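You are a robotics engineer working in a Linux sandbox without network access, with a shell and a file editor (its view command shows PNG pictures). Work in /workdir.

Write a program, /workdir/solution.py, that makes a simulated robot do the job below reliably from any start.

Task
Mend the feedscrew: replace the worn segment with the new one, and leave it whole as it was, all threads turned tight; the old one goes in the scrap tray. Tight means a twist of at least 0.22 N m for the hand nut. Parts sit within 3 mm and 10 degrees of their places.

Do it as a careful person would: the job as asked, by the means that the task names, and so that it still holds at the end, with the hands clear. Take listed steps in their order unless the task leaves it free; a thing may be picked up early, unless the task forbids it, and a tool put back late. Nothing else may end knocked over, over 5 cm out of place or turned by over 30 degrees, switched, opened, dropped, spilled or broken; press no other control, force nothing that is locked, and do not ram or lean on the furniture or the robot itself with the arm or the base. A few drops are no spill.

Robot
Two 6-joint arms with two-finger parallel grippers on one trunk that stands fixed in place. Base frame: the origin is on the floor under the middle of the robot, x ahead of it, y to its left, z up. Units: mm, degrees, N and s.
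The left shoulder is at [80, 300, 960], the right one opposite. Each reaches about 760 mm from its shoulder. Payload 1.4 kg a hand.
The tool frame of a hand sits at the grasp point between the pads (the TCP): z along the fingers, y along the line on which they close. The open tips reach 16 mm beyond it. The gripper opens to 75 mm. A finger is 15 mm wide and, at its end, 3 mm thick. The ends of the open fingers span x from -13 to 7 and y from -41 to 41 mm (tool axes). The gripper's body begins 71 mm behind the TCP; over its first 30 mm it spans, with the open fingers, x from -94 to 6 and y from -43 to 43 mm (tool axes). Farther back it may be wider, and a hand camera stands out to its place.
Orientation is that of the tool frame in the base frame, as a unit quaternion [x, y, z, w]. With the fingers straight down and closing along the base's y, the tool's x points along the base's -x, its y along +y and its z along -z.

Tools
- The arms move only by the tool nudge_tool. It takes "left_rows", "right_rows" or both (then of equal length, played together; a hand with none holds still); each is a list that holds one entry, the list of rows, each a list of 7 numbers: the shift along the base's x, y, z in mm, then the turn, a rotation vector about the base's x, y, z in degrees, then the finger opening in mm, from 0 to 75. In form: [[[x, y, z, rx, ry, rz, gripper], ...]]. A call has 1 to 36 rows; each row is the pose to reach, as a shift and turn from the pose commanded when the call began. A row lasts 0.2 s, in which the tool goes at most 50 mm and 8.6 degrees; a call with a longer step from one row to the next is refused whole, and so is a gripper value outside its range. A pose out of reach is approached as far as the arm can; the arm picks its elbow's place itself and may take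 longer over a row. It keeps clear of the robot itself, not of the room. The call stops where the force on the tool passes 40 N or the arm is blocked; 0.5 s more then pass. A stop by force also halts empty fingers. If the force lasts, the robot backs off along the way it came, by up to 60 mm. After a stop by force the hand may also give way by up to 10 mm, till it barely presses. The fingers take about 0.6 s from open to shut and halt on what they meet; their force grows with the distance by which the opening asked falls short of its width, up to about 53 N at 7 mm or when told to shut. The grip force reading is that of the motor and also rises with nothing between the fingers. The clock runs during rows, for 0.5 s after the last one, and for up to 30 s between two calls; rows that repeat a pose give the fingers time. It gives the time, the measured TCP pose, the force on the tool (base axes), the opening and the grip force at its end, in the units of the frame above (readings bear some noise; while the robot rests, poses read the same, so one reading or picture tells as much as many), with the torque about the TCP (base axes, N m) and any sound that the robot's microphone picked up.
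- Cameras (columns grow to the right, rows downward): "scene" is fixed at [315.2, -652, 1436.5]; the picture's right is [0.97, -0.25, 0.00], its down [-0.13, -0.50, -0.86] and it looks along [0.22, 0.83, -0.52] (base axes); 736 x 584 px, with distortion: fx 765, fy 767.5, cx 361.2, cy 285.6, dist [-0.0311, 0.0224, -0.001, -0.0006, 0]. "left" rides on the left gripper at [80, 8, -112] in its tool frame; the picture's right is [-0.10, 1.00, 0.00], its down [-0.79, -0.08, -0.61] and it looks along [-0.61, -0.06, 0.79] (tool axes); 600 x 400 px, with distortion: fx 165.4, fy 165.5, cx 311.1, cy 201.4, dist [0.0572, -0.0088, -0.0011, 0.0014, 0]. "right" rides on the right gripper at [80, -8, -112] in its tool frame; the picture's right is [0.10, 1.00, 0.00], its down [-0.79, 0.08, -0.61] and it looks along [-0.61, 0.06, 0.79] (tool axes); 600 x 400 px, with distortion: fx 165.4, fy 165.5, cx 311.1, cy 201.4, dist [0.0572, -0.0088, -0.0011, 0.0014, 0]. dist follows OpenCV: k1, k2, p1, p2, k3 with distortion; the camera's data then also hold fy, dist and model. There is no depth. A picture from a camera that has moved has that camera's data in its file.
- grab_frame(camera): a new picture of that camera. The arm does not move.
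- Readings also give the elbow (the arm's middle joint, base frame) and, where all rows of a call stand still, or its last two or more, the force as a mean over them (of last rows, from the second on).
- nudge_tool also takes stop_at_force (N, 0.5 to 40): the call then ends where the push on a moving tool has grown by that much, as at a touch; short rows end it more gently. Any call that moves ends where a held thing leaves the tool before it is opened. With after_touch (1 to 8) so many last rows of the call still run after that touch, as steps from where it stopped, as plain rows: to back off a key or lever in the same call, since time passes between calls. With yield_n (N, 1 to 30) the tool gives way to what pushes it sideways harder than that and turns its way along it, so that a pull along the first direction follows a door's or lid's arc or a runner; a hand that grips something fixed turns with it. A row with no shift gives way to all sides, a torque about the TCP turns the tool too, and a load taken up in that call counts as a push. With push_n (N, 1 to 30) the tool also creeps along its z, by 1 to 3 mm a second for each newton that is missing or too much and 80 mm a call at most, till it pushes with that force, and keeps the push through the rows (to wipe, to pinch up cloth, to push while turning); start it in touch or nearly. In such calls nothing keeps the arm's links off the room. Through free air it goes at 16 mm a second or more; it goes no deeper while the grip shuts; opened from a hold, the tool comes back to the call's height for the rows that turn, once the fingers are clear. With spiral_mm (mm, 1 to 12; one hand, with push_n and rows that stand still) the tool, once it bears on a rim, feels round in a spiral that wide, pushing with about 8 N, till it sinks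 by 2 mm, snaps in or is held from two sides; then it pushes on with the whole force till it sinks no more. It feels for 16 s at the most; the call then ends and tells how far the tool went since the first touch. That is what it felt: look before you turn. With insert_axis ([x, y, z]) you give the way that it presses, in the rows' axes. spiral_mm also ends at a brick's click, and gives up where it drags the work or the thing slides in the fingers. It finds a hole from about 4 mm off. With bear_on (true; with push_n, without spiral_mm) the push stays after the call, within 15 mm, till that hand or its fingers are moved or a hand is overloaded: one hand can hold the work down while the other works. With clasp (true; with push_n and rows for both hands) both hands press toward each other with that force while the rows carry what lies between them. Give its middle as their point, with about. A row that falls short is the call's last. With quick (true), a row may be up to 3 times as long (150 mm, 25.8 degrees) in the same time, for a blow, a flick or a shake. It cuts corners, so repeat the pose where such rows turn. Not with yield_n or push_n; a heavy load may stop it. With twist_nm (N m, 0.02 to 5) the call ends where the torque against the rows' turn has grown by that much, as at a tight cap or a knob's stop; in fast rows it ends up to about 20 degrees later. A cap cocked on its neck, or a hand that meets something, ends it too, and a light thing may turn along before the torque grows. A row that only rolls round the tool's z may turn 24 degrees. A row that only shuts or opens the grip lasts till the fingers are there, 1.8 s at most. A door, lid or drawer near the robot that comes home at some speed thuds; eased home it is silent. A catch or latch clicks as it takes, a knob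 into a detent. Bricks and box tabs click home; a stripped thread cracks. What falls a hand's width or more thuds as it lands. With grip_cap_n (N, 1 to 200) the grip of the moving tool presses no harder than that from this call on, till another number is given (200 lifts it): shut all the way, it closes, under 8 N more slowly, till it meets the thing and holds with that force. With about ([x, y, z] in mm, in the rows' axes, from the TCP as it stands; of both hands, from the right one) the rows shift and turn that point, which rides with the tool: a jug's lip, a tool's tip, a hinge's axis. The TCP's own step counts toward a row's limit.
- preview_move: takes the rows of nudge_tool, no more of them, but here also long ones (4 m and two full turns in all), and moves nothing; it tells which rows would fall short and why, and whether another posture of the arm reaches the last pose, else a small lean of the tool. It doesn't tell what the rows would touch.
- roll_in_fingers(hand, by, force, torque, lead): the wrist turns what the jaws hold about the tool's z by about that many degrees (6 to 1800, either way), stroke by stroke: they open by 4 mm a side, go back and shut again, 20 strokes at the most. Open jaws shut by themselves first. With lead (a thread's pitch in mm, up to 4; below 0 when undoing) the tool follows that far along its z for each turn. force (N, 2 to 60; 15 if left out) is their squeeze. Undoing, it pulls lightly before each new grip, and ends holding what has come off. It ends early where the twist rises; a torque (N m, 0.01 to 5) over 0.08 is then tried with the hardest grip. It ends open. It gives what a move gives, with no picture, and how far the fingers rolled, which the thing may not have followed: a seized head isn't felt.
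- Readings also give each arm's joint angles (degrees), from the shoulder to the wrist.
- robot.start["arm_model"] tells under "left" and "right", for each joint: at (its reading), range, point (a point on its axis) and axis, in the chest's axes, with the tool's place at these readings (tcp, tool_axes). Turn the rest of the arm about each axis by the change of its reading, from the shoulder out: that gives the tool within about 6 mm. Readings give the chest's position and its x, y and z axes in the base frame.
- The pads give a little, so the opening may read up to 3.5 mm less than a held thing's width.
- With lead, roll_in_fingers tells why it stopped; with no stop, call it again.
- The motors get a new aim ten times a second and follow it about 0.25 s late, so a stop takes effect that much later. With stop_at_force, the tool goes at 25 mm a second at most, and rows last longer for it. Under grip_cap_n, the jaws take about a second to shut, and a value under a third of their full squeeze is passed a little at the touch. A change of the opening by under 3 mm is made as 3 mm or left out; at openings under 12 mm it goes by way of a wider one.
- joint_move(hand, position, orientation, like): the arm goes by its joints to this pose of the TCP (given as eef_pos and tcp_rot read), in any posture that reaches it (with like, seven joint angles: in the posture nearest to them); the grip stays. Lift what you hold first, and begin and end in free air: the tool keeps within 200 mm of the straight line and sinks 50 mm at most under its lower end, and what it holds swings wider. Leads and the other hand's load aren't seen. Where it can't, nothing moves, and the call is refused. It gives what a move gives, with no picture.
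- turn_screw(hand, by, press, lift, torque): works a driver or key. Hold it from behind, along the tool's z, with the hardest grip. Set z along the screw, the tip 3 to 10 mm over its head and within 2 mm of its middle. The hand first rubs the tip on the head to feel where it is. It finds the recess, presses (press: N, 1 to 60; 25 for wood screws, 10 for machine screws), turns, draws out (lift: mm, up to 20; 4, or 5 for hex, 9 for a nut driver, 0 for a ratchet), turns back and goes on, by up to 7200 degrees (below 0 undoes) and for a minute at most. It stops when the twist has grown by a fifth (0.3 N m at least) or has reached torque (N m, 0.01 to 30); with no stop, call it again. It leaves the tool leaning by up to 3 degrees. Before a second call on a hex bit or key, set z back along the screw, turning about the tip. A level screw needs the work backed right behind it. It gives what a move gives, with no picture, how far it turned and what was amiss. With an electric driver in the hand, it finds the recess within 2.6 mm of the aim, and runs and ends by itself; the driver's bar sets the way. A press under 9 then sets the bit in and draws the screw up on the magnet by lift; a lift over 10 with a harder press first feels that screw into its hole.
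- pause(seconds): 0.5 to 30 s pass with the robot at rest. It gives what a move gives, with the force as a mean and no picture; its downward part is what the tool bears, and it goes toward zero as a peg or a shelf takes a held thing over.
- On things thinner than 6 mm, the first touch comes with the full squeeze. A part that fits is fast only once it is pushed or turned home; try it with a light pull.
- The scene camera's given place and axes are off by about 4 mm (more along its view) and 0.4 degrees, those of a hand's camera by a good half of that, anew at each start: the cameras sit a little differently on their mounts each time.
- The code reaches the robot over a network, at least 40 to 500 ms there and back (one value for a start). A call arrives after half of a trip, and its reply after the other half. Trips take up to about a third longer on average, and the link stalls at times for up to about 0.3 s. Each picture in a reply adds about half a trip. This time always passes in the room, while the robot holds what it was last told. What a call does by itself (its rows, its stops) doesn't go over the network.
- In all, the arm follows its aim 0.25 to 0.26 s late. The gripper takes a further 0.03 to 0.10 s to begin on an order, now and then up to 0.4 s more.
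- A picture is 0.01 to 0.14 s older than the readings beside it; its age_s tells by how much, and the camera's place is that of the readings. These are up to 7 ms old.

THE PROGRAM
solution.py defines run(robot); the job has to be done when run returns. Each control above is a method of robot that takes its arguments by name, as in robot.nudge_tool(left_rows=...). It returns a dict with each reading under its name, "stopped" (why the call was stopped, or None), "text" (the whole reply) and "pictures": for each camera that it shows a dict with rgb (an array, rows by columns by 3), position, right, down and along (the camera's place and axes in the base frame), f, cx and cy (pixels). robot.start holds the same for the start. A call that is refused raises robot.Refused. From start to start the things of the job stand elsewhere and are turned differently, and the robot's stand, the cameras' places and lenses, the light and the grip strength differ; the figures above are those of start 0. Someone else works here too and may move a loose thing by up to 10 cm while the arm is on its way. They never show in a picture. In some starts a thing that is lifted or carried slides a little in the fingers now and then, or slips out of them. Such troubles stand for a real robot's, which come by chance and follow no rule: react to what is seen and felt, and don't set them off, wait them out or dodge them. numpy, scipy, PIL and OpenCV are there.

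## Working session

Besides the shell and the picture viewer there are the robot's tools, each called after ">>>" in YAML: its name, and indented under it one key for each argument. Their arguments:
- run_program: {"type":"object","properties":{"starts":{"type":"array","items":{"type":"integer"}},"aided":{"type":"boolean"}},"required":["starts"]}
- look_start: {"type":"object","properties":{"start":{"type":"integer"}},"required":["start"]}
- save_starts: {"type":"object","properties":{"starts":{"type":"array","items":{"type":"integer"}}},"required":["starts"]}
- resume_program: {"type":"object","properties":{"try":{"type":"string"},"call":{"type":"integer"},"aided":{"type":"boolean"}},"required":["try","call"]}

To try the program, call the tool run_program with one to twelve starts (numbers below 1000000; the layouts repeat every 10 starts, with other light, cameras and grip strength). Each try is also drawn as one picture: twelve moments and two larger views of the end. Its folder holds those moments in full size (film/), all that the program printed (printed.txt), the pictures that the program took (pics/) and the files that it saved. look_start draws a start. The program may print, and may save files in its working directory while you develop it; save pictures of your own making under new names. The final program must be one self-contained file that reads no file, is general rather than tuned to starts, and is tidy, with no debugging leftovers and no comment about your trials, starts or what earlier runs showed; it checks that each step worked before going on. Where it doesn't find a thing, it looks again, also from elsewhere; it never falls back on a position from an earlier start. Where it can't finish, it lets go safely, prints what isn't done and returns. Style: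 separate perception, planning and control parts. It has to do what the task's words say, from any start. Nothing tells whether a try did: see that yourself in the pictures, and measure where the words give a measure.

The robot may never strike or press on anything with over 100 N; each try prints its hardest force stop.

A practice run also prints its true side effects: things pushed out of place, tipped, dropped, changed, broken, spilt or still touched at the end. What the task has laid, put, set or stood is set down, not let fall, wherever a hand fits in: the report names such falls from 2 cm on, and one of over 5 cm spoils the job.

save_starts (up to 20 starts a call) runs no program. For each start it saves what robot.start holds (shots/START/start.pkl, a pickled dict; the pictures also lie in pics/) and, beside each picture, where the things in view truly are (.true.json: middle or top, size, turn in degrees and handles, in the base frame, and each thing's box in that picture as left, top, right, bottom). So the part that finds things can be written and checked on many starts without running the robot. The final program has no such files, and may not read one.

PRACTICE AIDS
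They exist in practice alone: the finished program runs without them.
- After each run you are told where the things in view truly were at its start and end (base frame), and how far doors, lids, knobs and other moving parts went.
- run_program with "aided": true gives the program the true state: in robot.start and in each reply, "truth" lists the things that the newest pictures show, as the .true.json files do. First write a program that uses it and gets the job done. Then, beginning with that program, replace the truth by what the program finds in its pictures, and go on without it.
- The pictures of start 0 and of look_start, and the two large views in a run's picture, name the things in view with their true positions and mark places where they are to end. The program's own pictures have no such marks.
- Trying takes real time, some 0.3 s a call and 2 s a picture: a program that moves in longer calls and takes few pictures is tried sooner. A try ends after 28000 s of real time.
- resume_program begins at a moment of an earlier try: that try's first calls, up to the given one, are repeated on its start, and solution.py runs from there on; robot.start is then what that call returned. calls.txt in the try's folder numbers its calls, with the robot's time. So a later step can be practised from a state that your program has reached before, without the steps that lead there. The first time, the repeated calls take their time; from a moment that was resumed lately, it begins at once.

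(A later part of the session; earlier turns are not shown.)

```bash
cd /workdir && cat src/e_plan.py src/f_arm.py
```

```text
# ======================================================================================
# Planning
# ======================================================================================

FINGER_CORNER = np.array([7.0, 0.0, 16.0])      # lowest point of the tilted fingers (tool frame)
USUAL_TILT = 35.0
HOVER = 65.0                                    # height over a grasp from which the table is viewed
ENTRY = STUD_TOP + 8.0                          # height at which a part passes over the stud
RAISED_JOINTS = np.array([0.0, 0, 92, 80, 90, 0])
OVERVIEWS = {"left": [hand_pose((300, 400, 1030), 20, 22), hand_pose((330, 250, 1030), -10, 22),
                      hand_pose((320, 110, 1030), -36, 22)],
             "right": [hand_pose((330, -250, 1030), 10, 22), hand_pose((320, -110, 1030), 36, 22)]}
# Views of the mandrel for the calibration: azimuth from outward, tilt, distance back, height.
CALIBRATION_VIEWS = [(0, 27, 80, 220), (-50, 30, 80, 205), (-30, 45, 90, 145), (0, 35, 85, 190),
                     (0, 35, 170, 130), (30, 45, 90, 145), (50, 30, 80, 205)]


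@dataclass(eq=False)
class Thing:
    """A part of the job and what is known of it."""

    name: str
    kind: Kind
    pose: np.ndarray
    where: str              # "stack", "table", "hand", "tray" or "lost"
    seat: float = 0.0       # height of its place over the mandrel's underside
    level: float = 0.0      # the height that it has while on the stack

    def tilt(self):
        """Tilt of the fingers at which the gripper's body clears the stud with the part seated."""
        under_stud = max(STUD_TOP - self.seat - self.kind.corner_height, 77.0)
        return float(np.clip(np.degrees(np.arccos(77.0 / under_stud)), USUAL_TILT, 57.0))


def grasp_pose(kind, pose, azimuth, tilt):
    """Tool pose at which the pads cover the sides of an upright part."""
    tool = hand_pose((0, 0, 0), azimuth, tilt)
    corner = pose[:3, 3] + kind.grip_height(azimuth - yaw_of(pose)) * UP - 0.5 * heading(azimuth)
    return frame(corner - tool[:3, :3] @ FINGER_CORNER) @ tool


def grip_of(kind, pose, azimuth, tilt):
    """A part's pose in the frame of the tool that grasps it so."""
    return inverse(grasp_pose(kind, pose, azimuth, tilt)) @ pose


def stand_off(mandrel, azimuth, tilt, back=85.0, height=None):
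    """Tool pose from which the camera sees the plate and the stack."""
    height = 190 - 3.5 * (tilt - USUAL_TILT) if height is None else height
    return hand_pose(np.r_[mandrel[:2, 3], TABLE + height] - back * heading(azimuth), azimuth, tilt)


def tilt_of(tool):
    return np.degrees(np.arctan2(tool[:3, 2] @ heading(azimuth_of(tool)), -tool[2, 2]))


class Planner:
    """Chooses poses and ways that the arm reaches and that keep clear of the things."""

    MARGIN = 3.5            # degrees left to each joint's limit
    LEAST_ELBOW = 34.0
    CAMERA = np.array([90, 8, -125])
    TRUNK = [-40, 10], [126, 86]        # heights over the arm's base, and the camera's least distance ahead
    # The gripper as balls in the tool's frame: x, y, z and radius.
    BODY = np.array([[x, y, -90, 22] for x in (-75, -45, -15) for y in (-25, 25)]
                    + [[-43, 0, -130, 42], [-43, 0, -180, 42], [*CAMERA, 17], [60, 5, -125, 10],
                       [30, 0, -125, 15]], float)
    FINGER = np.array([[3, 2, 12, 4], [-5, 4, -8, 11], [-12, 9, -35, 19], [2, 18, -62, 12]], float)

    def __init__(self, model):
        self.model, self.side = model, model.kinematics.side
        self.base = model.kinematics.points[0]
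        self.overviews = OVERVIEWS[model.kinematics.hand]
        self.free_table = FreeTable()
        self.mandrel = None
        self.things = []

    def adopt(self, other):
        """Take over what the other arm knows of the bench."""
        self.free_table, self.mandrel, self.things = other.free_table, other.mandrel, other.things

    def outward(self, pose):
        """Azimuth from the arm's base to a pose."""
        return bearing(pose[:3, 3] - self.base)

    def reach(self, tool, seed=None):
        """Joint readings for a tool pose, or None if it is not well within reach."""
        if seed is None:
            seed = np.array([-self.side * self.outward(tool), 15, 110, 35, 90, 0])
        joints = self.model.joints(tool, seed)
        if joints is None or self.model.kinematics.room(joints) < self.MARGIN or joints[2] < self.LEAST_ELBOW:
            return None
        ahead, _, above = carry(self.model.kinematics.pose(joints), self.CAMERA * [1, self.side, 1]) - self.base
        return joints if ahead > np.interp(above, *self.TRUNK) else None

    def posts(self, but=(), stack=True):
        """The things as upright cylinders: x, y, radius and top."""
        posts = [(*thing.pose[:2, 3], thing.kind.radius, TABLE + thing.kind.height)
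                 for thing in self.things if thing.where == "table" and thing not in but]
        if self.mandrel is not None:
            corners = carry(self.mandrel, [(x, y, 0) for x in (-33, 33) for y in (-33, 33)])
            posts += [(*corner[:2], 46, TABLE + PLATE_TOP) for corner in corners]
            if stack:
                posts.append((*self.mandrel[:2, 3], SEGMENT.radius + 1, TABLE + STUD_TOP + 18))
        return np.array(posts, float).reshape(-1, 4)

    def balls(self, joints, opening, load=None):
        """The forearm, the hand and its load as balls: x, y, z and radius."""
        tool = self.model.tool(joints)
        axes = self.model.kinematics.chain(joints)[1]
        balls = [self.BODY * [1, self.side, 1, 1]]
        balls += [(self.FINGER + [0, opening / 2, 0, 0]) * [1, side, 1, 1] for side in (-1, 1)]
        if load is not None:
            kind, grip = load
            rim = [(kind.radius - 6) * heading(a) + 6 * UP for a in range(0, 360, 45)]
            balls.append(np.c_[carry(grip, rim), np.full(len(rim), 6.0)])
        balls = np.vstack(balls)
        arm = np.c_[[axes[4], axes[3], (axes[3] + axes[2]) / 2], [48, 48, 45]]
        return np.vstack([np.c_[carry(tool, balls[:, :3]), balls[:, 3]], arm])

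    @staticmethod
    def gap(balls, posts):
        """Least distance between balls and cylinders."""
        aside = np.linalg.norm(balls[:, None, :2] - posts[:, :2], axis=2) - posts[:, 2]
        above = balls[:, None, 2] - posts[:, 3]
        outside = np.hypot(np.maximum(aside, 0), np.maximum(above, 0))
        return (outside - balls[:, 3:]).min(initial=np.inf)

    def clear(self, tools, posts, opening=OPEN, load=None, least=10.0):
        """Whether all these tool poses are within reach and clear of the cylinders."""
        joints = None
        for tool in tools:
            joints = self.reach(tool, joints)
            if joints is None:
                return False
            balls = self.balls(joints, opening, load)
            if self.gap(balls, posts) < least or (balls[:len(self.BODY)] @ [0, 0, 1, -1]).min() < TABLE + 5:
                return False
        return True

    def route(self, start, goal, opening, load):
        """Joint waypoints from start to goal that keep clear of the table and the things."""
        posts = np.vstack([self.posts(), [0, 0, 1e4, TABLE]])

        def gap(joints):
            return self.gap(self.balls(joints, opening, load), posts)

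        def lifted(joints, height, back):
            tool = self.model.tool(joints)
            shift = max(height - tool[2, 3], 0) * UP - back * heading(self.outward(tool))
            return self.reach(frame(shift) @ tool, joints) if shift.any() else joints

        wanted, best = min(25.0, gap(start) - 1, gap(goal) - 1), (-np.inf, [goal])
        detours = [(0, 0, 0)] + [(TABLE + h, a, b) for h in (110, 160, 225, 260)
                                 for a, b in ((0, 0), (50, 0), (0, 50), (50, 50))]
        for height, first_back, last_back in detours:
            way = [start, lifted(start, height, first_back), lifted(goal, height, last_back), goal]
            if any(joints is None for joints in way):
                continue
            least = min(gap(joints) for a, b in zip(way, way[1:])
                        for joints in np.linspace(a, b, 2 + int(np.abs(b - a).max() / 2.5)))
            if least >= wanted:
                return way[1:]
            best = max(best, (least, way[1:]), key=lambda option: option[0])
        if best[0] < min(wanted, 5.0):
            raise Trouble("no clear way for the arm")
        return best[1]

    def azimuths(self, pose, most=60):
        """Hand azimuths at a place, the easiest first."""
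        return [self.outward(pose) + d for d in sorted(range(-most, most + 1, 5), key=abs)]

    def awkwardness(self, thing, pose, azimuth, ahead=0.0):
        """Cost of a grasp: its swing from outward plus an angle, and how poorly it holds."""
        swing = wrap(azimuth - self.outward(pose) - ahead)
        return swing ** 2 + thing.kind.unsteadiness(azimuth - yaw_of(pose)) ** 2

    def on_shaft(self, height, yaw=None):
        """Pose of a part on the mandrel's axis."""
        return self.mandrel @ upright(0, 0, height, 0 if yaw is None else yaw - yaw_of(self.mandrel))

    def fits_mandrel(self, thing, grip, yaw):
        """Whether a part held so can be put on or taken off the mandrel at this yaw."""
        tools = [upright(*self.mandrel[:2, 3], TABLE + height, yaw) @ inverse(grip)
                 for height in (ENTRY + 10, thing.seat)]
        azimuth = azimuth_of(tools[0])
        return (abs(wrap(azimuth - self.outward(self.mandrel))) <= 50
                and self.clear(tools + [stand_off(self.mandrel, azimuth, tilt_of(tools[0]))],
                               self.posts(stack=False)))

    def stack_grasp(self, thing):
        """Azimuth and tilt at which to take a part off the mandrel."""
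        seated = self.on_shaft(thing.seat)
        azimuths = sorted(self.azimuths(seated, 45), key=lambda a: self.awkwardness(thing, seated, a))
        for tilt, azimuth in itertools.product(thing.tilt() + np.array([0, 5, 10]), azimuths):
            if self.fits_mandrel(thing, grip_of(thing.kind, seated, azimuth, tilt), yaw_of(seated)):
                return azimuth, tilt
        raise Trouble(f"the {thing.name} is out of reach on the mandrel")

    def can_grasp(self, thing, pose, azimuth, tilt):
        tool = grasp_pose(thing.kind, pose, azimuth, tilt)
        return self.clear([raised(tool, HOVER), tool], self.posts(but=[thing]))

    def mounting_grasp(self, thing, pose):
        """Azimuth and tilt of a grasp on the table that also puts the part on the mandrel; or None."""
        outward = self.outward(self.mandrel)
        swing = wrap(yaw_of(self.mandrel) - yaw_of(pose))

        def cost(azimuth):
            at_mandrel = wrap(azimuth + swing - outward) if thing.kind.keyed else 0
            return self.awkwardness(thing, pose, azimuth) + at_mandrel ** 2

        for tilt in thing.tilt() + np.array([0, 5]):
            for azimuth in sorted(self.azimuths(pose), key=cost):
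                grip = grip_of(thing.kind, pose, azimuth, tilt)
                yaw = yaw_of(pose) + (swing if thing.kind.keyed else outward - azimuth)
                if self.fits_mandrel(thing, grip, yaw) and self.can_grasp(thing, pose, azimuth, tilt):
                    return azimuth, tilt
        return None

    def table_grasp(self, thing, ahead=0.0, tilts=(30, 20, 40, 10, 48)):
        """Azimuth and tilt of a grasp on the table, as near as may be to outward plus an angle; or None."""
        options = itertools.product(self.azimuths(thing.pose, 70), tilts)
        for azimuth, tilt in sorted(options, key=lambda option: (
                self.awkwardness(thing, thing.pose, option[0], ahead) + 3 * (option[1] - 30) ** 2)):
            if self.can_grasp(thing, thing.pose, azimuth, tilt):
                return azimuth, tilt
        return None

    def free_spots(self, thing):
        """Bare places on the table, clear of the other things, the handiest first."""
        posts = self.posts(but=[thing])
        spots = []
        for radius, azimuth in itertools.product(range(280, 561, 20), range(-60, 46, 3)):
            spot = frame(np.r_[self.base[:2], TABLE] + radius * heading(self.side * azimuth))
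            bare = self.free_table.room_at(spot[:3, 3]) - thing.kind.radius
            spare = (np.linalg.norm(posts[:, :2] - spot[:2, 3], axis=1) - posts[:, 2]).min() - thing.kind.radius
            if bare > 18 and spare > 25:
                cost = (apart(spot, self.mandrel) + 0.7 * abs(radius - 430)
                        + 5 * max(45 - bare, 0) + 5 * max(50 - spare, 0))
                spots.append((cost, spot))
        return [spot for _, spot in sorted(spots, key=lambda option: option[0])]

    def can_lay(self, thing, grip, pose):
        tool = pose @ inverse(grip)
        return self.clear([raised(tool, HOVER), tool], self.posts(but=[thing]), least=14)

    def parking(self, thing, grip, keep_open, preferred):
        """A pose on the table for a held part that leaves tool poses free; at a preferred spot if it can."""
        lanes = [self.balls(joints, OPEN) for joints in map(self.reach, keep_open) if joints is not None]
        spots = self.free_spots(thing)
        for spot in itertools.chain(filter(preferred, spots), spots):
            post = np.array([[*spot[:2, 3], thing.kind.radius, TABLE + thing.kind.height]])
            if any(self.gap(lane, post) < 25 for lane in lanes):
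                continue
            for azimuth in self.azimuths(spot, 30)[::3]:
                pose = spot @ upright(0, 0, 0, azimuth - azimuth_of(inverse(grip)))
                if self.can_lay(thing, grip, pose):
                    return pose
        raise Trouble(f"no free place on the table for the {thing.name}")

    def swing_to_mount(self, thing, spot):
        """The turn after which a part at this spot would face the hand as it must on the mandrel."""
        if not thing.kind.keyed:
            return 0.0
        return wrap(yaw_of(self.mandrel) - self.outward(self.mandrel) + self.outward(spot) - yaw_of(thing.pose))

    def staging(self, thing, grip, held_azimuth):
        """A pose on the table for a held part from which it is nearer to being mounted."""
        best = None
        for spot in self.free_spots(thing)[:120:3]:
            swing = self.swing_to_mount(thing, spot)
            if self.mounting_grasp(thing, spot @ upright(0, 0, 0, yaw_of(thing.pose) + swing)) is None:
                continue
            for azimuth in sorted(self.azimuths(spot), key=lambda a: abs(wrap(a - held_azimuth - swing))):
                pose = spot @ upright(0, 0, 0, azimuth - azimuth_of(inverse(grip)))
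                left = abs(wrap(azimuth - held_azimuth - swing)) if thing.kind.keyed else 0
                if self.can_lay(thing, grip, pose):
                    if left < 45:
                        return pose
                    best = min(best or (left, pose), (left, pose), key=lambda option: option[0])
                    break
        if best is None:
            raise Trouble(f"no free place on the table to turn the {thing.name}")
< truncated lines 287-318 >
...swing
            tools = [stand_off(self.mandrel, azimuth, tilt, back + more, height) for more in (0, 50, 100)]
            yield from itertools.islice((t for t in tools if self.clear([t], self.posts(), least=20)), 1)

    def viewpoints(self, place):
        """Tool poses from which to search round a place: from three sides, then from high up."""
        for swing in (0, -35, 35):
            azimuth = self.outward(place) + swing
            tools = [hand_pose(np.r_[place[:2, 3], TABLE + height] - back * heading(azimuth), azimuth, tilt)
                     for height, back, tilt in ((200, 30, 20), (180, 60, 30), (240, 90, 28))]
            yield from itertools.islice((t for t in tools if self.clear([t], self.posts(), least=25)), 1)
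        yield from self.overviews

    def stroke(self, tilt):
        """The least and the greatest azimuth through which the hand can turn the nut."""
        outward, ends = self.outward(self.mandrel), []
        for side in (-1, 1):
            angle = 0
            while angle < 60 and self.clear(
                    [grasp_pose(NUT, self.on_shaft(height), outward + side * (angle + 5), tilt)
                     for height in (NUT_SEAT, NUT_LOOSE + 8)], self.posts(stack=False)):
                angle += 5
            ends.append(outward + side * angle)
        if ends[1] - ends[0] < 20:
            raise Trouble("there is no room to turn the nut")
        return ends


# ======================================================================================
# Control
# ======================================================================================

FULL_GRIP = 200


def paced(rows):
    """Shares of a way that takes this many rows at full speed, easing in and out."""
    count = int(np.ceil(rows + min(2.0, 4 * rows))) or 1
    speeds = np.minimum(1, np.minimum(np.arange(1, count + 1) / 2, np.arange(count, 0, -1) / 3))
    return np.cumsum(speeds) / speeds.sum()


class Arm:
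    """Moves one soft arm by true tool poses, leading each joint by its friction."""

    STIFFNESS = np.array([80.0, 80, 80, 10, 10, 10])        # N m per radian
    ROW_MM, ROW_DEGREES, MOST_ROWS = 48.0, 8.4, 36

    def __init__(self, robot, hand):
        self.robot, self.hand = robot, hand
        self.kinematics = Kinematics(robot.start, hand)
        self.model = HandModel(self.kinematics)
        self.slack = np.array([0.26, 0.76, 0.58, 0.58, 0.42, 0.36])     # how far friction lets a joint trail
        self.bias, self.sense = np.zeros(6), np.zeros(6)
        self.take(robot.start)
        self.commanded = self.kinematics.pose(self.joints)
        self.opening = min(self.width, OPEN)

    def take(self, reply):
        self.reply = reply
        self.joints = self.kinematics.read(reply)
        self.width, self.twist = reply[self.hand + "_width"], reply[self.hand + "_moment"][2]

    @property
    def tool(self):
        return self.model.tool(self.joints)

    @property
    def camera(self):
        return self.model.camera(self.joints)

    def view(self):
        reply = self.robot.grab_frame(camera=self.hand)
        return View(reply["pictures"][self.hand], self.joints, self.width)

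    def send(self, aims, **options):
        """Play commanded poses as rows; False if the robot cut them short."""
        fine = [self.commanded]
        for aim in aims:
            last = fine[-1]
            count = max(np.linalg.norm(aim[:3, 3] - last[:3, 3]) / self.ROW_MM,
                        np.linalg.norm(turn_vector(aim @ inverse(last))) / self.ROW_DEGREES)
            fine += [between(last, aim, share) for share in np.linspace(0, 1, int(count) + 2)[1:]]
        for first in range(1, len(fine), self.MOST_ROWS):
            part = fine[first:first + self.MOST_ROWS]
            rows = [[*map(float, aim[:3, 3] - self.commanded[:3, 3]),
                     *map(float, turn_vector(aim @ inverse(self.commanded))), float(self.opening)]
                    for aim in part]
            self.take(self.robot.nudge_tool(**{self.hand + "_rows": [rows]}, **options))
            self.commanded = part[-1]
            if self.reply["stopped"] or "out of reach" in self.reply["text"]:
                self.commanded = self.kinematics.pose(self.joints + self.bias + self.sense * self.slack)
                return False
        return True

    def deflection(self, joints, force):
        """How far the joints must be commanded ahead for the tool to press with a force."""
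        tool, points, axes = self.kinematics.chain(joints)
        return np.degrees(np.cross(axes, tool[:3, 3] - points) @ force / 1000 / self.STIFFNESS)

    def follow(self, path, free=True, push=0.0, **options):
        """Follow joint readings. In free air, learn from where it ends; else press down by push."""
        before = farthest = self.joints
        aims = []
        for joints in path:
            step = joints - farthest
            self.sense = np.where(np.abs(step) > 0.06, np.sign(step), self.sense)
            farthest = np.where(step * self.sense > 0, joints, farthest)
            lead = self.bias + self.sense * self.slack + self.deflection(joints, -push * UP)
            aims.append(self.kinematics.pose(joints + lead))
        done = self.send(aims + aims[-1:], **options)
        if done and free:
            short = farthest - self.joints
            if np.abs(short).max() > 2.0:
                self.commanded = self.kinematics.pose(self.joints + self.bias + self.sense * self.slack)
            else:
                short *= np.abs(farthest - before) > 1.0
                self.bias += 0.15 * short
                self.slack = np.clip(self.slack + 0.1 * self.sense * short, 0.15, 1.2)
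        return done

    def shake_to(self, goal):
        """Bring the joints to a nearby tool pose by a fading shake that loosens their friction."""
        middle = self.model.joints(goal, self.joints) + self.bias
        swing = self.slack * [1, 1, -1, 1, 1, 1]
        sizes = (1.6, -1.45, 1.3, -1.15, 1.0, -0.85, 0.7, -0.5, 0.0)
        self.sense = np.zeros(6)
        self.send([self.kinematics.pose(middle + size * swing) for size in sizes])

    def trace(self, tools, **options):
        """Follow true tool poses."""
        path = [self.joints]
        for tool in tools:
            joints = self.model.joints(tool, path[-1])
            if joints is None or self.kinematics.room(joints) < min(1.0, self.kinematics.room(self.joints)):
                raise Trouble("a pose is out of reach")
            path.append(joints)
        return self.follow(path[1:], **options)

    def line(self, goal, speed=30.0, **options):
        """Go straight to a tool pose, at so many mm a row."""
        start = self.tool
        rows = max(np.linalg.norm(goal[:3, 3] - start[:3, 3]) / speed,
                   np.linalg.norm(turn_vector(goal @ inverse(start))) / 6.5)
        return self.trace([between(start, goal, share) for share in paced(rows)], **options)

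    def off_by(self, goal):
        return np.linalg.norm(self.tool[:3, 3] - goal[:3, 3])

    def settle(self, goal, within=1.6, speed=30.0):
        """Go straight to a tool pose through free air and correct until it is there."""
        if self.off_by(goal) > 5:
            self.line(goal, speed)
        for _ in range(3):
            if within < self.off_by(goal) < 8:
                self.shake_to(goal)
        if self.off_by(goal) >= 8:
            raise Trouble("the hand does not get to its place")

    def travel(self, waypoints):
        """Go through joint waypoints in free air."""
        path, last = [], self.joints
        for joints in waypoints:
            poses = [self.kinematics.pose(j) for j in np.linspace(last, joints, 5)]
            rows = sum(max(np.linalg.norm(b[:3, 3] - a[:3, 3]) / 42,
                           np.linalg.norm(turn_vector(b @ inverse(a))) / 7.2) for a, b in zip(poses, poses[1:]))
            if rows > 0.01:
                path += [last + share * (joints - last) for share in paced(rows)]
            last = joints
        return self.follow(path) if path else True

    def fingers(self, opening, force=None):
        """Open or shut the fingers where the hand stands."""
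        self.opening = opening
        self.send([self.commanded] * 2, **({} if force is None else {"grip_cap_n": force}))


class Hand(Arm):
    """An arm with its plan and the part that it holds."""

    TWISTS = (0, 0, 6, -6, 0, 12, -12, 0)       # tried one after the other where a part stalls

    def __init__(self, robot, hand):
        super().__init__(robot, hand)
        self.plan = Planner(self.model)
        self.calibrated = False
        self.held = None
        self.grip = None        # the held part's pose in the tool's frame as it was gripped

    @property
    def load(self):
        return None if self.held is None else (self.held.kind, self.grip)

    @property
    def roll(self):
        """Rotation vector by which the held part has rolled between the pads, in its own frame."""
        azimuth = azimuth_of(inverse(self.grip))
        return self.held.kind.roll(self.width, azimuth) * heading(azimuth)

    @property
    def rolled_grip(self):
        """The held part's pose in the tool's frame as it lies now."""
        middle = 0.5 * self.held.kind.height * UP
        return self.grip @ frame(middle, turn(self.roll)) @ frame(-middle)

    @property
    def holds_askew(self):
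        return self.width < self.held.kind.width - self.held.kind.width_play

    @property
    def held_height(self):
        return (self.tool @ self.grip)[2, 3] - TABLE

    def at_shaft(self):
        """Whether the fingers are round the shaft."""
        return (self.plan.mandrel is not None and apart(self.tool, self.plan.mandrel) < 45
                and self.tool[2, 3] < TABLE + STUD_TOP + 40)

    def go(self, tool):
        """Take the hand through free air to a pose."""
        goal = self.plan.reach(tool)
        if goal is None:
            raise Trouble("a pose is out of reach")
        for _ in range(3):
            whole = self.travel(self.plan.route(self.joints, goal, self.width, self.load))
            self.check_grip()
            if self.off_by(tool) < 10:
                return
            if not whole:
                break
        raise Trouble("the hand does not get to its place")

    def retire(self):
        """Take the hand up and to its own side."""
        self.go(self.model.tool(RAISED_JOINTS))

    def reach_round(self, tool):
        """From the stand-off, bring the open fingers round the stack."""
        self.line(frame(-40 * heading(azimuth_of(tool))) @ tool)
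        self.settle(tool, speed=15)

    def back_off(self):
        self.line(frame(15 * UP - 70 * heading(azimuth_of(self.tool))) @ self.tool, speed=25)
        self.check_grip()

    def rise(self, height):
        self.line(raised(self.tool, height))
        self.check_grip()

    def check_grip(self):
        if self.held is not None and self.width < 0.6 * self.held.kind.width:
            thing, self.held = self.held, None
            thing.where, thing.pose = "lost", upright(*self.tool[:2, 3], TABLE)
            raise Trouble(f"the {thing.name} slipped out of the fingers")

    def shut_on(self, thing):
        """Shut the fingers on a part; False, with the fingers open, if they do not hold it."""
        kind = thing.kind
        self.fingers(0.0, FULL_GRIP)
        if not -9 < self.width - kind.width < 3:
            self.fingers(OPEN)
            return False
        self.grip = inverse(self.tool) @ thing.pose
        self.grip[1, 3] -= carry(self.grip, 0.5 * kind.height * UP)[1]
        self.held, thing.where = thing, "hand"
        return True

    def let_go(self, where):
        thing, pose = self.held, self.tool @ self.grip
        self.fingers(min(OPEN, thing.kind.width + (12 if where == "tray" else 22)))
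        thing.pose, thing.level = upright(*pose[:2, 3], TABLE, yaw_of(pose)), pose[2, 3] - TABLE
        thing.where, self.held = where, None

    def set_down(self, tool, where):
        """Lower the held part from above until it stands, let go and rise."""
        self.line(raised(tool, 6))
        self.check_grip()
        self.line(raised(tool, -1.5), speed=5, free=False)
        self.check_grip()
        self.let_go(where)
        self.rise(HOVER)

    def slide(self, goal):
        """Work the held part along the shaft to a height; whether it gets there.

        It wriggles with a light push and twists above the shaft's flat. Where it glides, it goes straight on.
        """
        farthest, kind = self.held_height, self.held.kind
        sense = np.sign(goal - farthest)
        yaw = yaw_of(self.plan.mandrel if kind.keyed and sense < 0 else self.tool @ self.grip)

        def tool_at(height, aside=0.0, swing=(0, 0, 0)):
            pose = self.plan.on_shaft(height, yaw)
            middle = carry(pose, 0.5 * kind.height * UP)
            return frame(middle + aside, turn(swing)) @ frame(-middle) @ pose @ inverse(self.rolled_grip)

        gain, stalls = 0.0, 0
        while stalls < len(self.TWISTS):
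            height = self.held_height
            way_left, on_flat = sense * (goal - height), height < SHOULDER - 8
            sunk_finger = kind.radius * np.radians(np.linalg.norm(self.roll))
            if way_left < (kind.seating + sunk_finger if stalls else 0.0):
                return True
            if on_flat and gain >= 4.0 and way_left > 18:
                self.line(tool_at(height + sense * min(20, way_left - 9)), speed=10, free=False)
            else:
                radius, push = min(1.5 + 0.7 * stalls, 3.5), min(2.0 + 0.3 * stalls, 4.0)
                twist = UP * (self.TWISTS[stalls] if kind.keyed and not on_flat else 0)
                lean = 2.5 if on_flat and gain < 4.0 else 0.0
                circle = [tool_at(height + sense, radius * heading(a), lean * heading(90 - a) + twist)
                          for a in range(0, 361, 45)]
                self.trace(circle + [tool_at(height + sense, swing=twist)], free=False, push=-sense * push)
            self.check_grip()
            gain = sense * (self.held_height - farthest)
            farthest, stalls = (self.held_height, 0) if gain >= 2.0 else (farthest, stalls + 1)
        return False

    def lift_off(self):
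        """Draw the held part up and off the shaft, wriggling it where it catches."""
        start, first = self.tool @ self.grip, self.held_height
        height, top = first, self.plan.mandrel[2, 3] - TABLE + ENTRY + 3
        while height < top:
            height = min(height + (8 if height == first else 22), top)
            pose = upright(*start[:2, 3], TABLE + height, yaw_of(start))
            self.line(pose @ inverse(self.rolled_grip), speed=12, free=False)
            self.check_grip()
            if height - self.held_height > 6 and not self.slide(height):
                raise Trouble(f"the {self.held.name} sticks on the shaft")
        self.back_off()
```

```bash
cd /workdir && cat src/g_job.py
```

```text
class Scout:
    """Takes the hand's camera to where things show, and keeps the plan's picture of them."""

    def __init__(self, hand):
        self.hand, self.plan = hand, hand.plan

    def view_from(self, tool):
        self.hand.go(tool)
        return self.hand.view()

    def hidden(self, view):
        """Pixels of a view in which the hand, its load or the feedscrew hides the table."""
        hand, model = self.hand, self.hand.model
        to_camera = inverse(model.camera(view.joints))
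        mask = hand_mask(view, model.mount) | post_mask(view, to_camera @ self.plan.mandrel, 30, STUD_TOP + 12)
        if hand.held is not None:
            mask |= post_mask(view, inverse(model.mount) @ hand.grip, hand.held.kind.radius, hand.held.kind.height)
        return mask

    def find(self, view, kind, around, within, others=()):
        camera = self.hand.model.camera(view.joints)
        return find_standing(view, camera, self.hidden(view), kind, around[:3, 3], within, others)

    def sight(self, view, sightings):
        """Add a view of the mandrel to the calibration."""
        hand, plan = self.hand, self.plan
        sighting = refine_sighting(view, inverse(hand.camera) @ plan.mandrel) if sightings else None
        sighting = sighting or sight_mandrel(view, hand.camera)
        if sighting is not None:
            sightings.append(sighting)
            plan.mandrel, misfits = calibrate(hand.model, sightings, hand.camera @ inverse(sighting.camera))
            if misfits.max() > 10:
                raise Trouble("the mandrel has been moved")

    def calibrate(self):
        """Find the mandrel and calibrate the hand on it; gives all views and those of the mandrel."""
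        plan = self.plan

        def tour():
            yield from plan.overviews
            if plan.mandrel is not None:
                yield from plan.calibration_views()

        views, sightings = [], []
        for tool in tour():
            views.append(self.view_from(tool))
            self.sight(views[-1], sightings)
        if len(sightings) < 4:
            raise Trouble("the feedscrew was not found")
        self.hand.calibrated = True
        return views, sightings

    def survey(self):
        """Find the things of the job; gives them from the nut down, then the new segment and the tray."""
        plan, model = self.plan, self.hand.model
        views, sightings = self.calibrate()
        plan.free_table = FreeTable()
        for view in views:
            plan.free_table.add(view, model.camera(view.joints), model.mount, plan.mandrel[:3, 3])
        worn = worn_index([s.view for s in sightings], [plan.mandrel @ s.camera for s in sightings], plan.mandrel)
        if worn is None:
            raise Trouble("no worn segment was seen on the mandrel")

        def stacked(name, kind, seat, level=None):
            return Thing(name, kind, plan.on_shaft(seat), "stack", seat, level or seat)

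        def loose(name, kind, seat=0.0):
            """A thing on the table, at the first place on which two views agree."""
            found = []
            for pose in (self.find(view, kind, plan.mandrel, 400) for view in views):
                if pose is not None:
                    if any(apart(pose, earlier) < 20 for earlier in found):
                        return Thing(name, kind, pose, "table", seat)
                    found.append(pose)
            return Thing(name, kind, found[0] if found else plan.mandrel, "lost", seat)

        seats = STACK_FOOT + SEGMENT_HEIGHT * np.arange(SEGMENTS)
        return [stacked("hand nut", NUT, NUT_LOOSE, NUT_SEAT), stacked("end collar", COLLAR, COLLAR_SEAT),
                *(stacked(f"segment {k + 1}", SEGMENT, seats[k]) for k in range(SEGMENTS - 1, worn, -1)),
                stacked("worn segment", WORN, seats[worn]), loose("new segment", SEGMENT, seats[worn]),
                loose("scrap tray", TRAY)]

    def look_at_mandrel(self, azimuth, tilt):
        """Measure the mandrel afresh from close by; gives the view."""
        hand, plan = self.hand, self.plan
        for _ in range(3):
            elsewhere = plan.viewpoints(plan.mandrel)
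            for count, tool in enumerate(itertools.chain([stand_off(plan.mandrel, azimuth, tilt)], elsewhere)):
                view = self.view_from(tool)
                pose = find_mandrel(view, hand.camera, plan.mandrel)
                if pose is not None:
                    break
            else:
                raise Trouble("the mandrel was not found")
            moved, plan.mandrel = apart(pose, plan.mandrel), pose
            if moved < 12 and count == 0:
                return view
        raise Trouble("the mandrel does not show from close by")

    def look_on_shaft(self, thing):
        """The height at which a part shows on the shaft, from one side or another; else None."""
        plan = self.plan
        azimuth, tilt = plan.stack_grasp(thing)
        for swing in (0, -25, 25):
            if plan.clear([stand_off(plan.mandrel, azimuth + swing, tilt)], plan.posts()):
                view = self.look_at_mandrel(azimuth + swing, tilt)
                lowest = NUT_SEAT if thing.kind is NUT else thing.seat
                height = height_on_shaft(view, self.hand.camera, thing.kind, plan.mandrel, lowest)
                if height is not None:
                    return height
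        return None

    def standing(self):
        return [thing for thing in self.plan.things if thing.where == "table"]

    def look_for(self, thing, within=140, view=None):
        """Update a thing's pose on the table from where the hand is; False if it does not show."""
        others = [other.pose for other in self.standing() if other is not thing] + [self.plan.mandrel]
        pose = self.find(view or self.hand.view(), thing.kind, thing.pose, within, others)
        if pose is not None:
            thing.pose, thing.where = pose, "table"
        return pose is not None

    def search(self, thing):
        """Look for a thing on the table from several places."""
        for tool in self.plan.viewpoints(thing.pose):
            self.hand.go(tool)
            if self.look_for(thing, 450):
                return
        thing.where = "lost"
        raise Trouble(f"the {thing.name} was not found")

    def notice_newcomer(self, place):
        """Whether a thing has been moved to near a place; its pose is then updated."""
        standing = self.standing()
        view, known = self.hand.view(), [thing.pose for thing in standing] + [self.plan.mandrel]
        for kind in {thing.kind for thing in standing}:
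            pose = self.find(view, kind, place, kind.radius + 70, known)
            if pose is not None and apart(pose, self.plan.mandrel) > PLATE_HALF + kind.radius:
                min((t for t in standing if t.kind is kind), key=lambda t: apart(t.pose, pose)).pose = pose
                return True
        return False

    def tray_is_filled(self, tray):
        """Whether something lies in the tray, as seen from one side or another."""
        for tool in self.plan.viewpoints(tray.pose):
            view = self.view_from(tool)
            self.look_for(tray, view=view)
            if tray_holds_something(view, self.hand.camera, self.hidden(view), tray.pose):
                return True
        return False


class NutTurner:
    """Turns the hand nut by swinging the tilted hand round it, stroke by stroke."""

    RELEASED = 56.0                     # opening at which the fingers pass round the nut
    TIGHT_LAG, TIGHT_TWIST = 2.7, 0.42  # how far the soft arm trails, and what it reads, at a tight nut

    def __init__(self, hand, scout, nut):
        self.hand, self.plan, self.nut = hand, hand.plan, nut
        azimuth, self.tilt = self.plan.stack_grasp(nut)
        hand.opening = OPEN
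        scout.look_at_mandrel(azimuth, self.tilt)
        self.low, self.high = self.plan.stroke(self.tilt)
        self.rise = (self.high - self.low) / 360 * NUT_PITCH
        self.most_strokes = int(2 * (NUT_LOOSE - NUT_SEAT) / self.rise)
        self.azimuth = azimuth
        hand.reach_round(self.tool_at(azimuth))

    def tool_at(self, azimuth, rise=0.0):
        return grasp_pose(NUT, self.plan.on_shaft(self.nut.level + rise), azimuth, self.tilt)

    def swing(self, azimuth, speed=7.5, rise=0.0, **options):
        """Swing the hand round the nut's axis; gives the angle by which it falls short."""
        first, self.azimuth = self.azimuth, azimuth
        if not self.hand.trace([self.tool_at(first + share * (azimuth - first), share * rise)
                                for share in paced(abs(azimuth - first) / speed)], **options):
            self.azimuth = azimuth_of(self.hand.tool)
        self.nut.level = np.clip(self.nut.level + rise, NUT_SEAT, NUT_LOOSE)
        return np.sign(azimuth - first) * wrap(azimuth - azimuth_of(self.hand.tool))

    def grip(self, azimuth, force):
        """Open, swing to an azimuth and take hold of the nut there."""
        self.hand.fingers(self.RELEASED)
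        self.swing(azimuth)
        self.hand.settle(self.tool_at(azimuth), within=2.5)
        self.hand.fingers(0.0, force)
        if abs(self.hand.width - NUT.width) > 4:
            raise Trouble("the fingers missed the nut")

    def leave(self):
        self.hand.fingers(OPEN)
        self.swing((self.low + self.high) / 2)
        self.hand.back_off()

    def lifts(self):
        """Try with a light pull whether the nut is off its thread."""
        start = self.hand.tool
        self.hand.line(raised(start, 6), speed=4, free=False)
        lifted = self.hand.tool[2, 3] - start[2, 3]
        self.hand.line(start, speed=4, free=False)
        return lifted > 3.5

    def undo(self):
        """Turn the nut until it sits loose on the stud."""
        for stroke in range(self.most_strokes):
            self.grip(self.low, 25 if stroke else FULL_GRIP)
            self.swing(self.high, rise=self.rise, free=False)
            if self.nut.level >= NUT_LOOSE and self.lifts():
                return self.leave()
        raise Trouble("the nut does not come loose")

    def run_down(self):
        """Turn the nut with a light grip until it bears."""
        for _ in range(self.most_strokes):
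            self.grip(self.high, 20)
            if self.swing(self.low, rise=-self.rise, free=False, push=0.7, twist_nm=0.25) > 2.0:
                return
        raise Trouble("the nut does not bear")

    def pull_up(self):
        """Turn the nut on in small steps with the full grip; whether it gets tight."""
        self.grip(min((self.low + self.high) / 2 + 25, self.high), FULL_GRIP)
        while self.azimuth > max(self.low + 4, (self.low + self.high) / 2 - 30):
            lag = self.swing(self.azimuth - 4, speed=3, free=False)
            if lag > self.TIGHT_LAG and (self.hand.twist > self.TIGHT_TWIST or lag > 1.7 * self.TIGHT_LAG):
                self.swing(self.azimuth + lag, speed=3, free=False)
                return True
        return False

    def tighten(self):
        for _ in range(6):
            self.run_down()
            if self.pull_up():
                return self.leave()
        raise Trouble("the nut does not get tight")


# ======================================================================================
# The job
# ======================================================================================

class Job:
    """The steps of the job. Each can be taken up again from wherever its part is."""

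    ATTEMPTS = 6

    def __init__(self, robot):
        self.hand, self.idle = Hand(robot, "left"), Hand(robot, "right")
        self.troubles = (Trouble, robot.Refused)
        self.nut = self.above = self.worn = self.new = self.tray = None

    @property
    def plan(self):
        return self.hand.plan

    @property
    def scout(self):
        return Scout(self.hand)

    # ---- taking and leaving parts -----------------------------------------------------

    def pick_up(self, thing, choose_grasp):
        """Take a part from the table by the grasp that choose_grasp gives; False if it gives none."""
        hand = self.hand
        for _ in range(6):
            expected, grasp = thing.pose, choose_grasp()
            if grasp is None:
                return False
            hand.opening = OPEN
            hand.go(raised(grasp_pose(thing.kind, expected, *grasp), HOVER))
            if not self.scout.look_for(thing):
                self.scout.search(thing)
                continue
            turned = abs(wrap(yaw_of(thing.pose) - yaw_of(expected))) if thing.kind.keyed else 0
            if apart(thing.pose, expected) > 15 or turned > 12:
                continue
            tool = grasp_pose(thing.kind, thing.pose, *grasp)
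            hand.line(raised(tool, 22))
            hand.settle(tool, speed=12)
            holds = hand.shut_on(thing)
            hand.rise(HOVER)
            if holds:
                return True
        raise Trouble(f"the {thing.name} could not be gripped")

    def lay_down(self, choose_pose):
        """Set the held part on the table at the pose that choose_pose gives, if that is still free."""
        hand = self.hand
        for _ in range(3):
            pose = choose_pose()
            hand.go(raised(pose @ inverse(hand.grip), HOVER))
            if not self.scout.notice_newcomer(pose):
                return hand.set_down(pose @ inverse(hand.grip), "table")
        raise Trouble("no place on the table stays free")

    def park(self):
        """Lay the held part aside. What both hands reach is kept for the worn segment."""
        hand, plan, other, new = self.hand, self.plan, self.idle.plan, self.new
        grasp = plan.mounting_grasp(new, new.pose) if new.where == "table" else None
        keep_open = [] if grasp is None else [grasp_pose(SEGMENT, new.pose, *grasp)]
        other.adopt(plan)

        def preferred(spot):
            return other.can_grasp(self.worn, spot, other.outward(spot), USUAL_TILT) == (hand.held is self.worn)

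        self.lay_down(lambda: plan.parking(hand.held, hand.grip, keep_open, preferred))

    def lay_in_tray(self):
        """Set the held part down in the tray, or on the table if the tray is out of reach."""
        hand, plan, tray = self.hand, self.plan, self.tray
        confirmed = False
        for _ in range(5):
            expected, tool = tray.pose, plan.into_tray(hand.grip, tray)
            if tool is None:
                return self.park()
            if confirmed:
                hand.go(raised(tool, 40))
                return hand.set_down(tool, "tray")
            hand.go(plan.tray_view(tool, hand.load))
            if self.scout.look_for(tray):
                confirmed = apart(tray.pose, expected) < 30
            else:
                self.scout.search(tray)
        raise Trouble("the scrap tray does not stay in its place")

    def check_on_shaft(self, thing):
        """Look where on the shaft a part sits; it counts as lost if it does not show there."""
        self.hand.opening = OPEN
        height = self.scout.look_on_shaft(thing)
        if height is None:
            thing.where, thing.pose = "lost", self.plan.mandrel
            raise Trouble(f"the {thing.name} does not show on the shaft")
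        thing.level = thing.seat if abs(height - thing.seat) < 3 else height

    def take_off(self, thing):
        hand, plan = self.hand, self.plan
        self.check_on_shaft(thing)
        thing.pose = plan.on_shaft(thing.level)
        hand.reach_round(grasp_pose(thing.kind, thing.pose, *plan.stack_grasp(thing)))
        if not hand.shut_on(thing):
            raise Trouble(f"the {thing.name} could not be gripped")
        hand.lift_off()

    def put_on(self):
        """Thread the held part on the shaft and lower it to its seat."""
        hand, plan, thing = self.hand, self.plan, self.hand.held

        def tool_at(height):
            facing = plan.outward(plan.mandrel) - azimuth_of(inverse(hand.grip))
            return plan.on_shaft(height, None if thing.kind.keyed else facing) @ inverse(hand.rolled_grip)

        azimuth, tilt = azimuth_of(tool_at(ENTRY)), tilt_of(tool_at(ENTRY))
        self.scout.look_at_mandrel(azimuth, tilt)
        if hand.holds_askew:
            raise Trouble(f"the {thing.name} has slid in the fingers")
        hand.line(frame(-55 * heading(azimuth)) @ tool_at(ENTRY + 3))
        hand.line(tool_at(ENTRY + 1))
        hand.check_grip()
        hand.settle(tool_at(STUD_TOP + 3), within=1.3, speed=10)
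        if not hand.slide(thing.seat):
            raise Trouble(f"the {thing.name} does not go down the shaft")
        hand.let_go("stack")
        hand.back_off()

    # ---- the steps --------------------------------------------------------------------

    def survey(self):
        for hand in (self.idle, self.hand):
            hand.opening = OPEN
            if hand.tool[2, 3] < 1000 and self.plan.mandrel is None:
                hand.travel([RAISED_JOINTS])
        self.plan.things = self.scout.survey()
        self.nut, *self.above, self.worn, self.new, self.tray = self.plan.things

    def make_ready(self, thing):
        """Move and turn a part on the table until one grasp takes it onto the mandrel."""
        hand, plan = self.hand, self.plan
        for _ in range(5):
            if plan.mounting_grasp(thing, thing.pose) is not None:
                return
            if not self.pick_up(thing, lambda: plan.table_grasp(
                    thing, np.clip(-0.5 * plan.swing_to_mount(thing, thing.pose), -50, 50))):
                raise Trouble(f"the {thing.name} is out of reach")
            held_azimuth = azimuth_of(thing.pose @ inverse(hand.grip))
            self.lay_down(lambda: plan.staging(thing, hand.grip, held_azimuth))
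        raise Trouble(f"the {thing.name} could not be brought into position")

    def unscrew(self):
        NutTurner(self.hand, self.scout, self.nut).undo()

    def lay_aside(self, thing):
        if thing.where == "stack":
            self.take_off(thing)
            self.park()

    def remove_worn(self):
        if self.worn.where == "stack":
            self.take_off(self.worn)
            self.lay_in_tray()

    def hand_over(self, thing):
        """Leave a part on the table to the other hand, moving it first if that cannot take it."""
        self.idle.plan.adopt(self.plan)
        if self.idle.plan.scrapping_grasp(thing, self.tray) is None:
            if self.pick_up(thing, lambda: self.plan.table_grasp(thing)):
                self.park()
        self.hand.retire()
        self.hand, self.idle = self.idle, self.hand

    def scrap(self):
        """See that the worn segment lies in the tray; from the table, the hand that can takes it there."""
        worn, tray = self.worn, self.tray
        if worn.where == "table":
            if self.plan.scrapping_grasp(worn, tray) is None:
                self.hand_over(worn)
            if not self.hand.calibrated:
                self.scout.calibrate()
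            if self.pick_up(worn, lambda: self.plan.scrapping_grasp(worn, tray)):
                self.lay_in_tray()
        if worn.where != "tray":
            raise Trouble("the hand does not get the worn segment to the tray")
        if not self.scout.tray_is_filled(tray):
            worn.where = "lost"
            raise Trouble("the worn segment does not show in the tray")

    def mount(self, thing):
        """Put a part on the shaft and see that it sits at its height."""
        if thing.where == "stack" and abs(thing.level - thing.seat) >= 3:
            self.lay_aside(thing)
        if thing.where == "table":
            for _ in range(3):
                self.make_ready(thing)
                if self.pick_up(thing, lambda: self.plan.mounting_grasp(thing, thing.pose)):
                    break
            else:
                raise Trouble(f"the {thing.name} could not be brought into position")
            self.put_on()
        self.check_on_shaft(thing)
        if thing.level != thing.seat:
            raise Trouble(f"the {thing.name} does not sit in its place")

    def tighten(self):
        NutTurner(self.hand, self.scout, self.nut).tighten()
        self.check_on_shaft(self.nut)
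        if self.nut.level > NUT_SEAT + 2.5:
            self.unscrew()
            raise Trouble("the nut is tight before it has reached its seat")

    def steps(self):
        """What remains after the survey: each step's name, method and arguments."""
        aside = [self.nut, *self.above]
        return [("turn the new segment to face the hand", self.make_ready, self.new),
                ("undo the hand nut", self.unscrew),
                *((f"take off the {thing.name}", self.lay_aside, thing) for thing in aside),
                ("take off the worn segment", self.remove_worn),
                *((f"put on the {thing.name}", self.mount, thing) for thing in [self.new, *aside[::-1]]),
                ("tighten the hand nut", self.tighten),
                ("put the worn segment in the scrap tray", self.scrap)]

    # ---- when a step fails ------------------------------------------------------------

    def free_hand(self):
        """Leave a held part in a safe place and take the open hand into free air."""
        hand = self.hand
        hand.check_grip()
        if hand.held is not None and hand.at_shaft():
            try:
                hand.lift_off()
            except Trouble:
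                if hand.held is not None:
                    hand.slide(hand.held.seat)
                    hand.let_go("stack")
        if hand.held is not None:
            self.park()
        hand.fingers(OPEN)
        if hand.at_shaft():
            hand.back_off()
        elif hand.tool[2, 3] < TABLE + HOVER:
            hand.rise(HOVER)

    def find_again(self, thing):
        """Look for a lost thing: on the shaft if it can be there, in the tray and on the table."""
        covered = any(other.where == "stack" and other.seat >= thing.seat for other in self.plan.things)
        height = None if covered or thing is self.tray else self.scout.look_on_shaft(thing)
        if height is not None:
            thing.where, thing.level = "stack", height
        elif thing is self.worn and self.scout.tray_is_filled(self.tray):
            thing.where = "tray"
        else:
            self.scout.search(thing)

    def persist(self, step, *arguments):
        """Take a step; after a trouble, free the hand and take it again."""
        for attempt in range(self.ATTEMPTS):
            try:
                if attempt:
                    self.free_hand()
                for thing in self.plan.things:
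                    if thing.where == "lost":
                        self.find_again(thing)
                return step(*arguments)
            except self.troubles as trouble:
                print(f"Trouble: {trouble}.")
        raise Trouble("giving up")

    def withdraw(self):
        """Let go and take the hand clear of everything."""
        for _ in range(2):
            try:
                self.free_hand()
                return self.hand.retire()
            except self.troubles as trouble:
                print(f"Trouble: {trouble}.")

    def work(self):
        """Do the job; gives the names of the steps that are not done."""
        try:
            self.persist(self.survey)
        except Trouble:
            return ["the whole job"]
        steps = self.steps()
        for count, (_, *step) in enumerate(steps):
            try:
                self.persist(*step)
            except Trouble:
                return [name for name, *_ in steps[count:]]
        return []


def run(robot):
    job = Job(robot)
    undone = job.work()
    job.withdraw()
    print("Not done: " + "; ".join(undone) + "." if undone else "The feedscrew is mended.")
```

>>> resume_program:
  try: "030_start41"
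  call: 287
  aided: true

```text
start 41: the program ran to its end; ended at 800 s after 118 calls; force stops 0; side effects: none; picture: runs/031_start41/film.png
truly, at the start (base frame, mm): mandrel middle [517.0, 212.0, 826.0], turned -93.0 degrees; segment middle [517.0, 212.0, 782.0], turned -93.0 degrees; segment middle [536.0, 382.0, 754.0], turned -64.0 degrees; segment middle [517.0, 212.0, 839.0], turned -93.0 degrees; segment middle [517.0, 212.0, 867.0], turned -93.0 degrees; end collar middle [517.0, 212.0, 889.0], turned -93.0 degrees; hand nut middle [517.0, 212.0, 909.0], turned -93.0 degrees; worn segment middle [517.0, 212.0, 810.0], turned -93.0 degrees; scrap tray top [621.0, 6.0, 744.0], turned -83.0 degrees; lab beaker middle [550.0, -460.0, 917.0], turned -90.0 degrees; green plug middle [707.0, 435.0, 747.0], turned -180.0 degrees; scrap tray middle [621.0, 6.0, 754.0], turned -83.0 degrees; top left counter drawer middle [622.0, -520.0, 744.0], slid to 0.0 (shut 0.0, open 445.0); yellow plug middle [749.0, 427.0, 747.0], turned 0.0 degrees; lab bottle middle [720.0, -350.0, 938.0], turned -90.0 degrees
truly, at the end (base frame, mm): mandrel middle [517.0, 212.0, 826.0], turned -93.0 degrees; segment middle [517.0, 213.0, 782.0], turned -94.0 degrees; segment middle [518.0, 213.0, 810.0], turned -95.0 degrees; segment middle [518.0, 212.0, 839.0], turned -93.0 degrees; segment middle [518.0, 213.0, 867.0], turned -93.0 degrees; end collar middle [517.0, 212.0, 889.0], turned -93.0 degrees; hand nut middle [446.0, 358.0, 752.0], turned 152.0 degrees; worn segment middle [624.0, 2.0, 758.0], turned -129.0 degrees; scrap tray top [621.0, 6.0, 744.0], turned -83.0 degrees; green plug middle [707.0, 435.0, 747.0], turned -180.0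 degrees; lab beaker middle [550.0, -460.0, 917.0], turned -90.0 degrees; yellow plug middle [749.0, 427.0, 747.0], turned 0.0 degrees; scrap tray middle [621.0, 6.0, 754.0], turned -83.0 degrees; lab bottle middle [720.0, -350.0, 938.0], turned -90.0 degrees
truly, parts that move: top left counter drawer slides from 0 (shut) to 445 (open) mm: 0 at the start, 0 to 0 on the way, 0 at the end
296@648 65 [-0.  -2.1 11.8] 0 150.0
306@662 65 [-1.1 -0.8 12.3] 0 150.0
316@676 85 [ 0.4 -3.8 11.9] 0 150.0
326@690 65 [-1.7 -0.9 12.1] 0 150.0
334@701   ! None ['heard: thud']
336@703 125 [-0.8 -3.3 12.3] 0 149.0
345@716 65 [-0.8 -0.4 12.4] 0 149.0
354@730   ! None ['heard: thud']
356@732 195 [ 0.8 -0.1 12.4] 0 150.0
365@744 65 [-1.6  0.5 12.3] 0 150.0
375@758 95 [-1.4  3.3 12.4] 0 151.0
384@770 65 [-0.2 -1.6 12.4] 0 151.0
392@781   ! None ['heard: thud']
394@783 165 [-0.   1.9 12.3] 0 152.0
405@800 75 [-0.5 -0.3 12.4] 0 152.0
```

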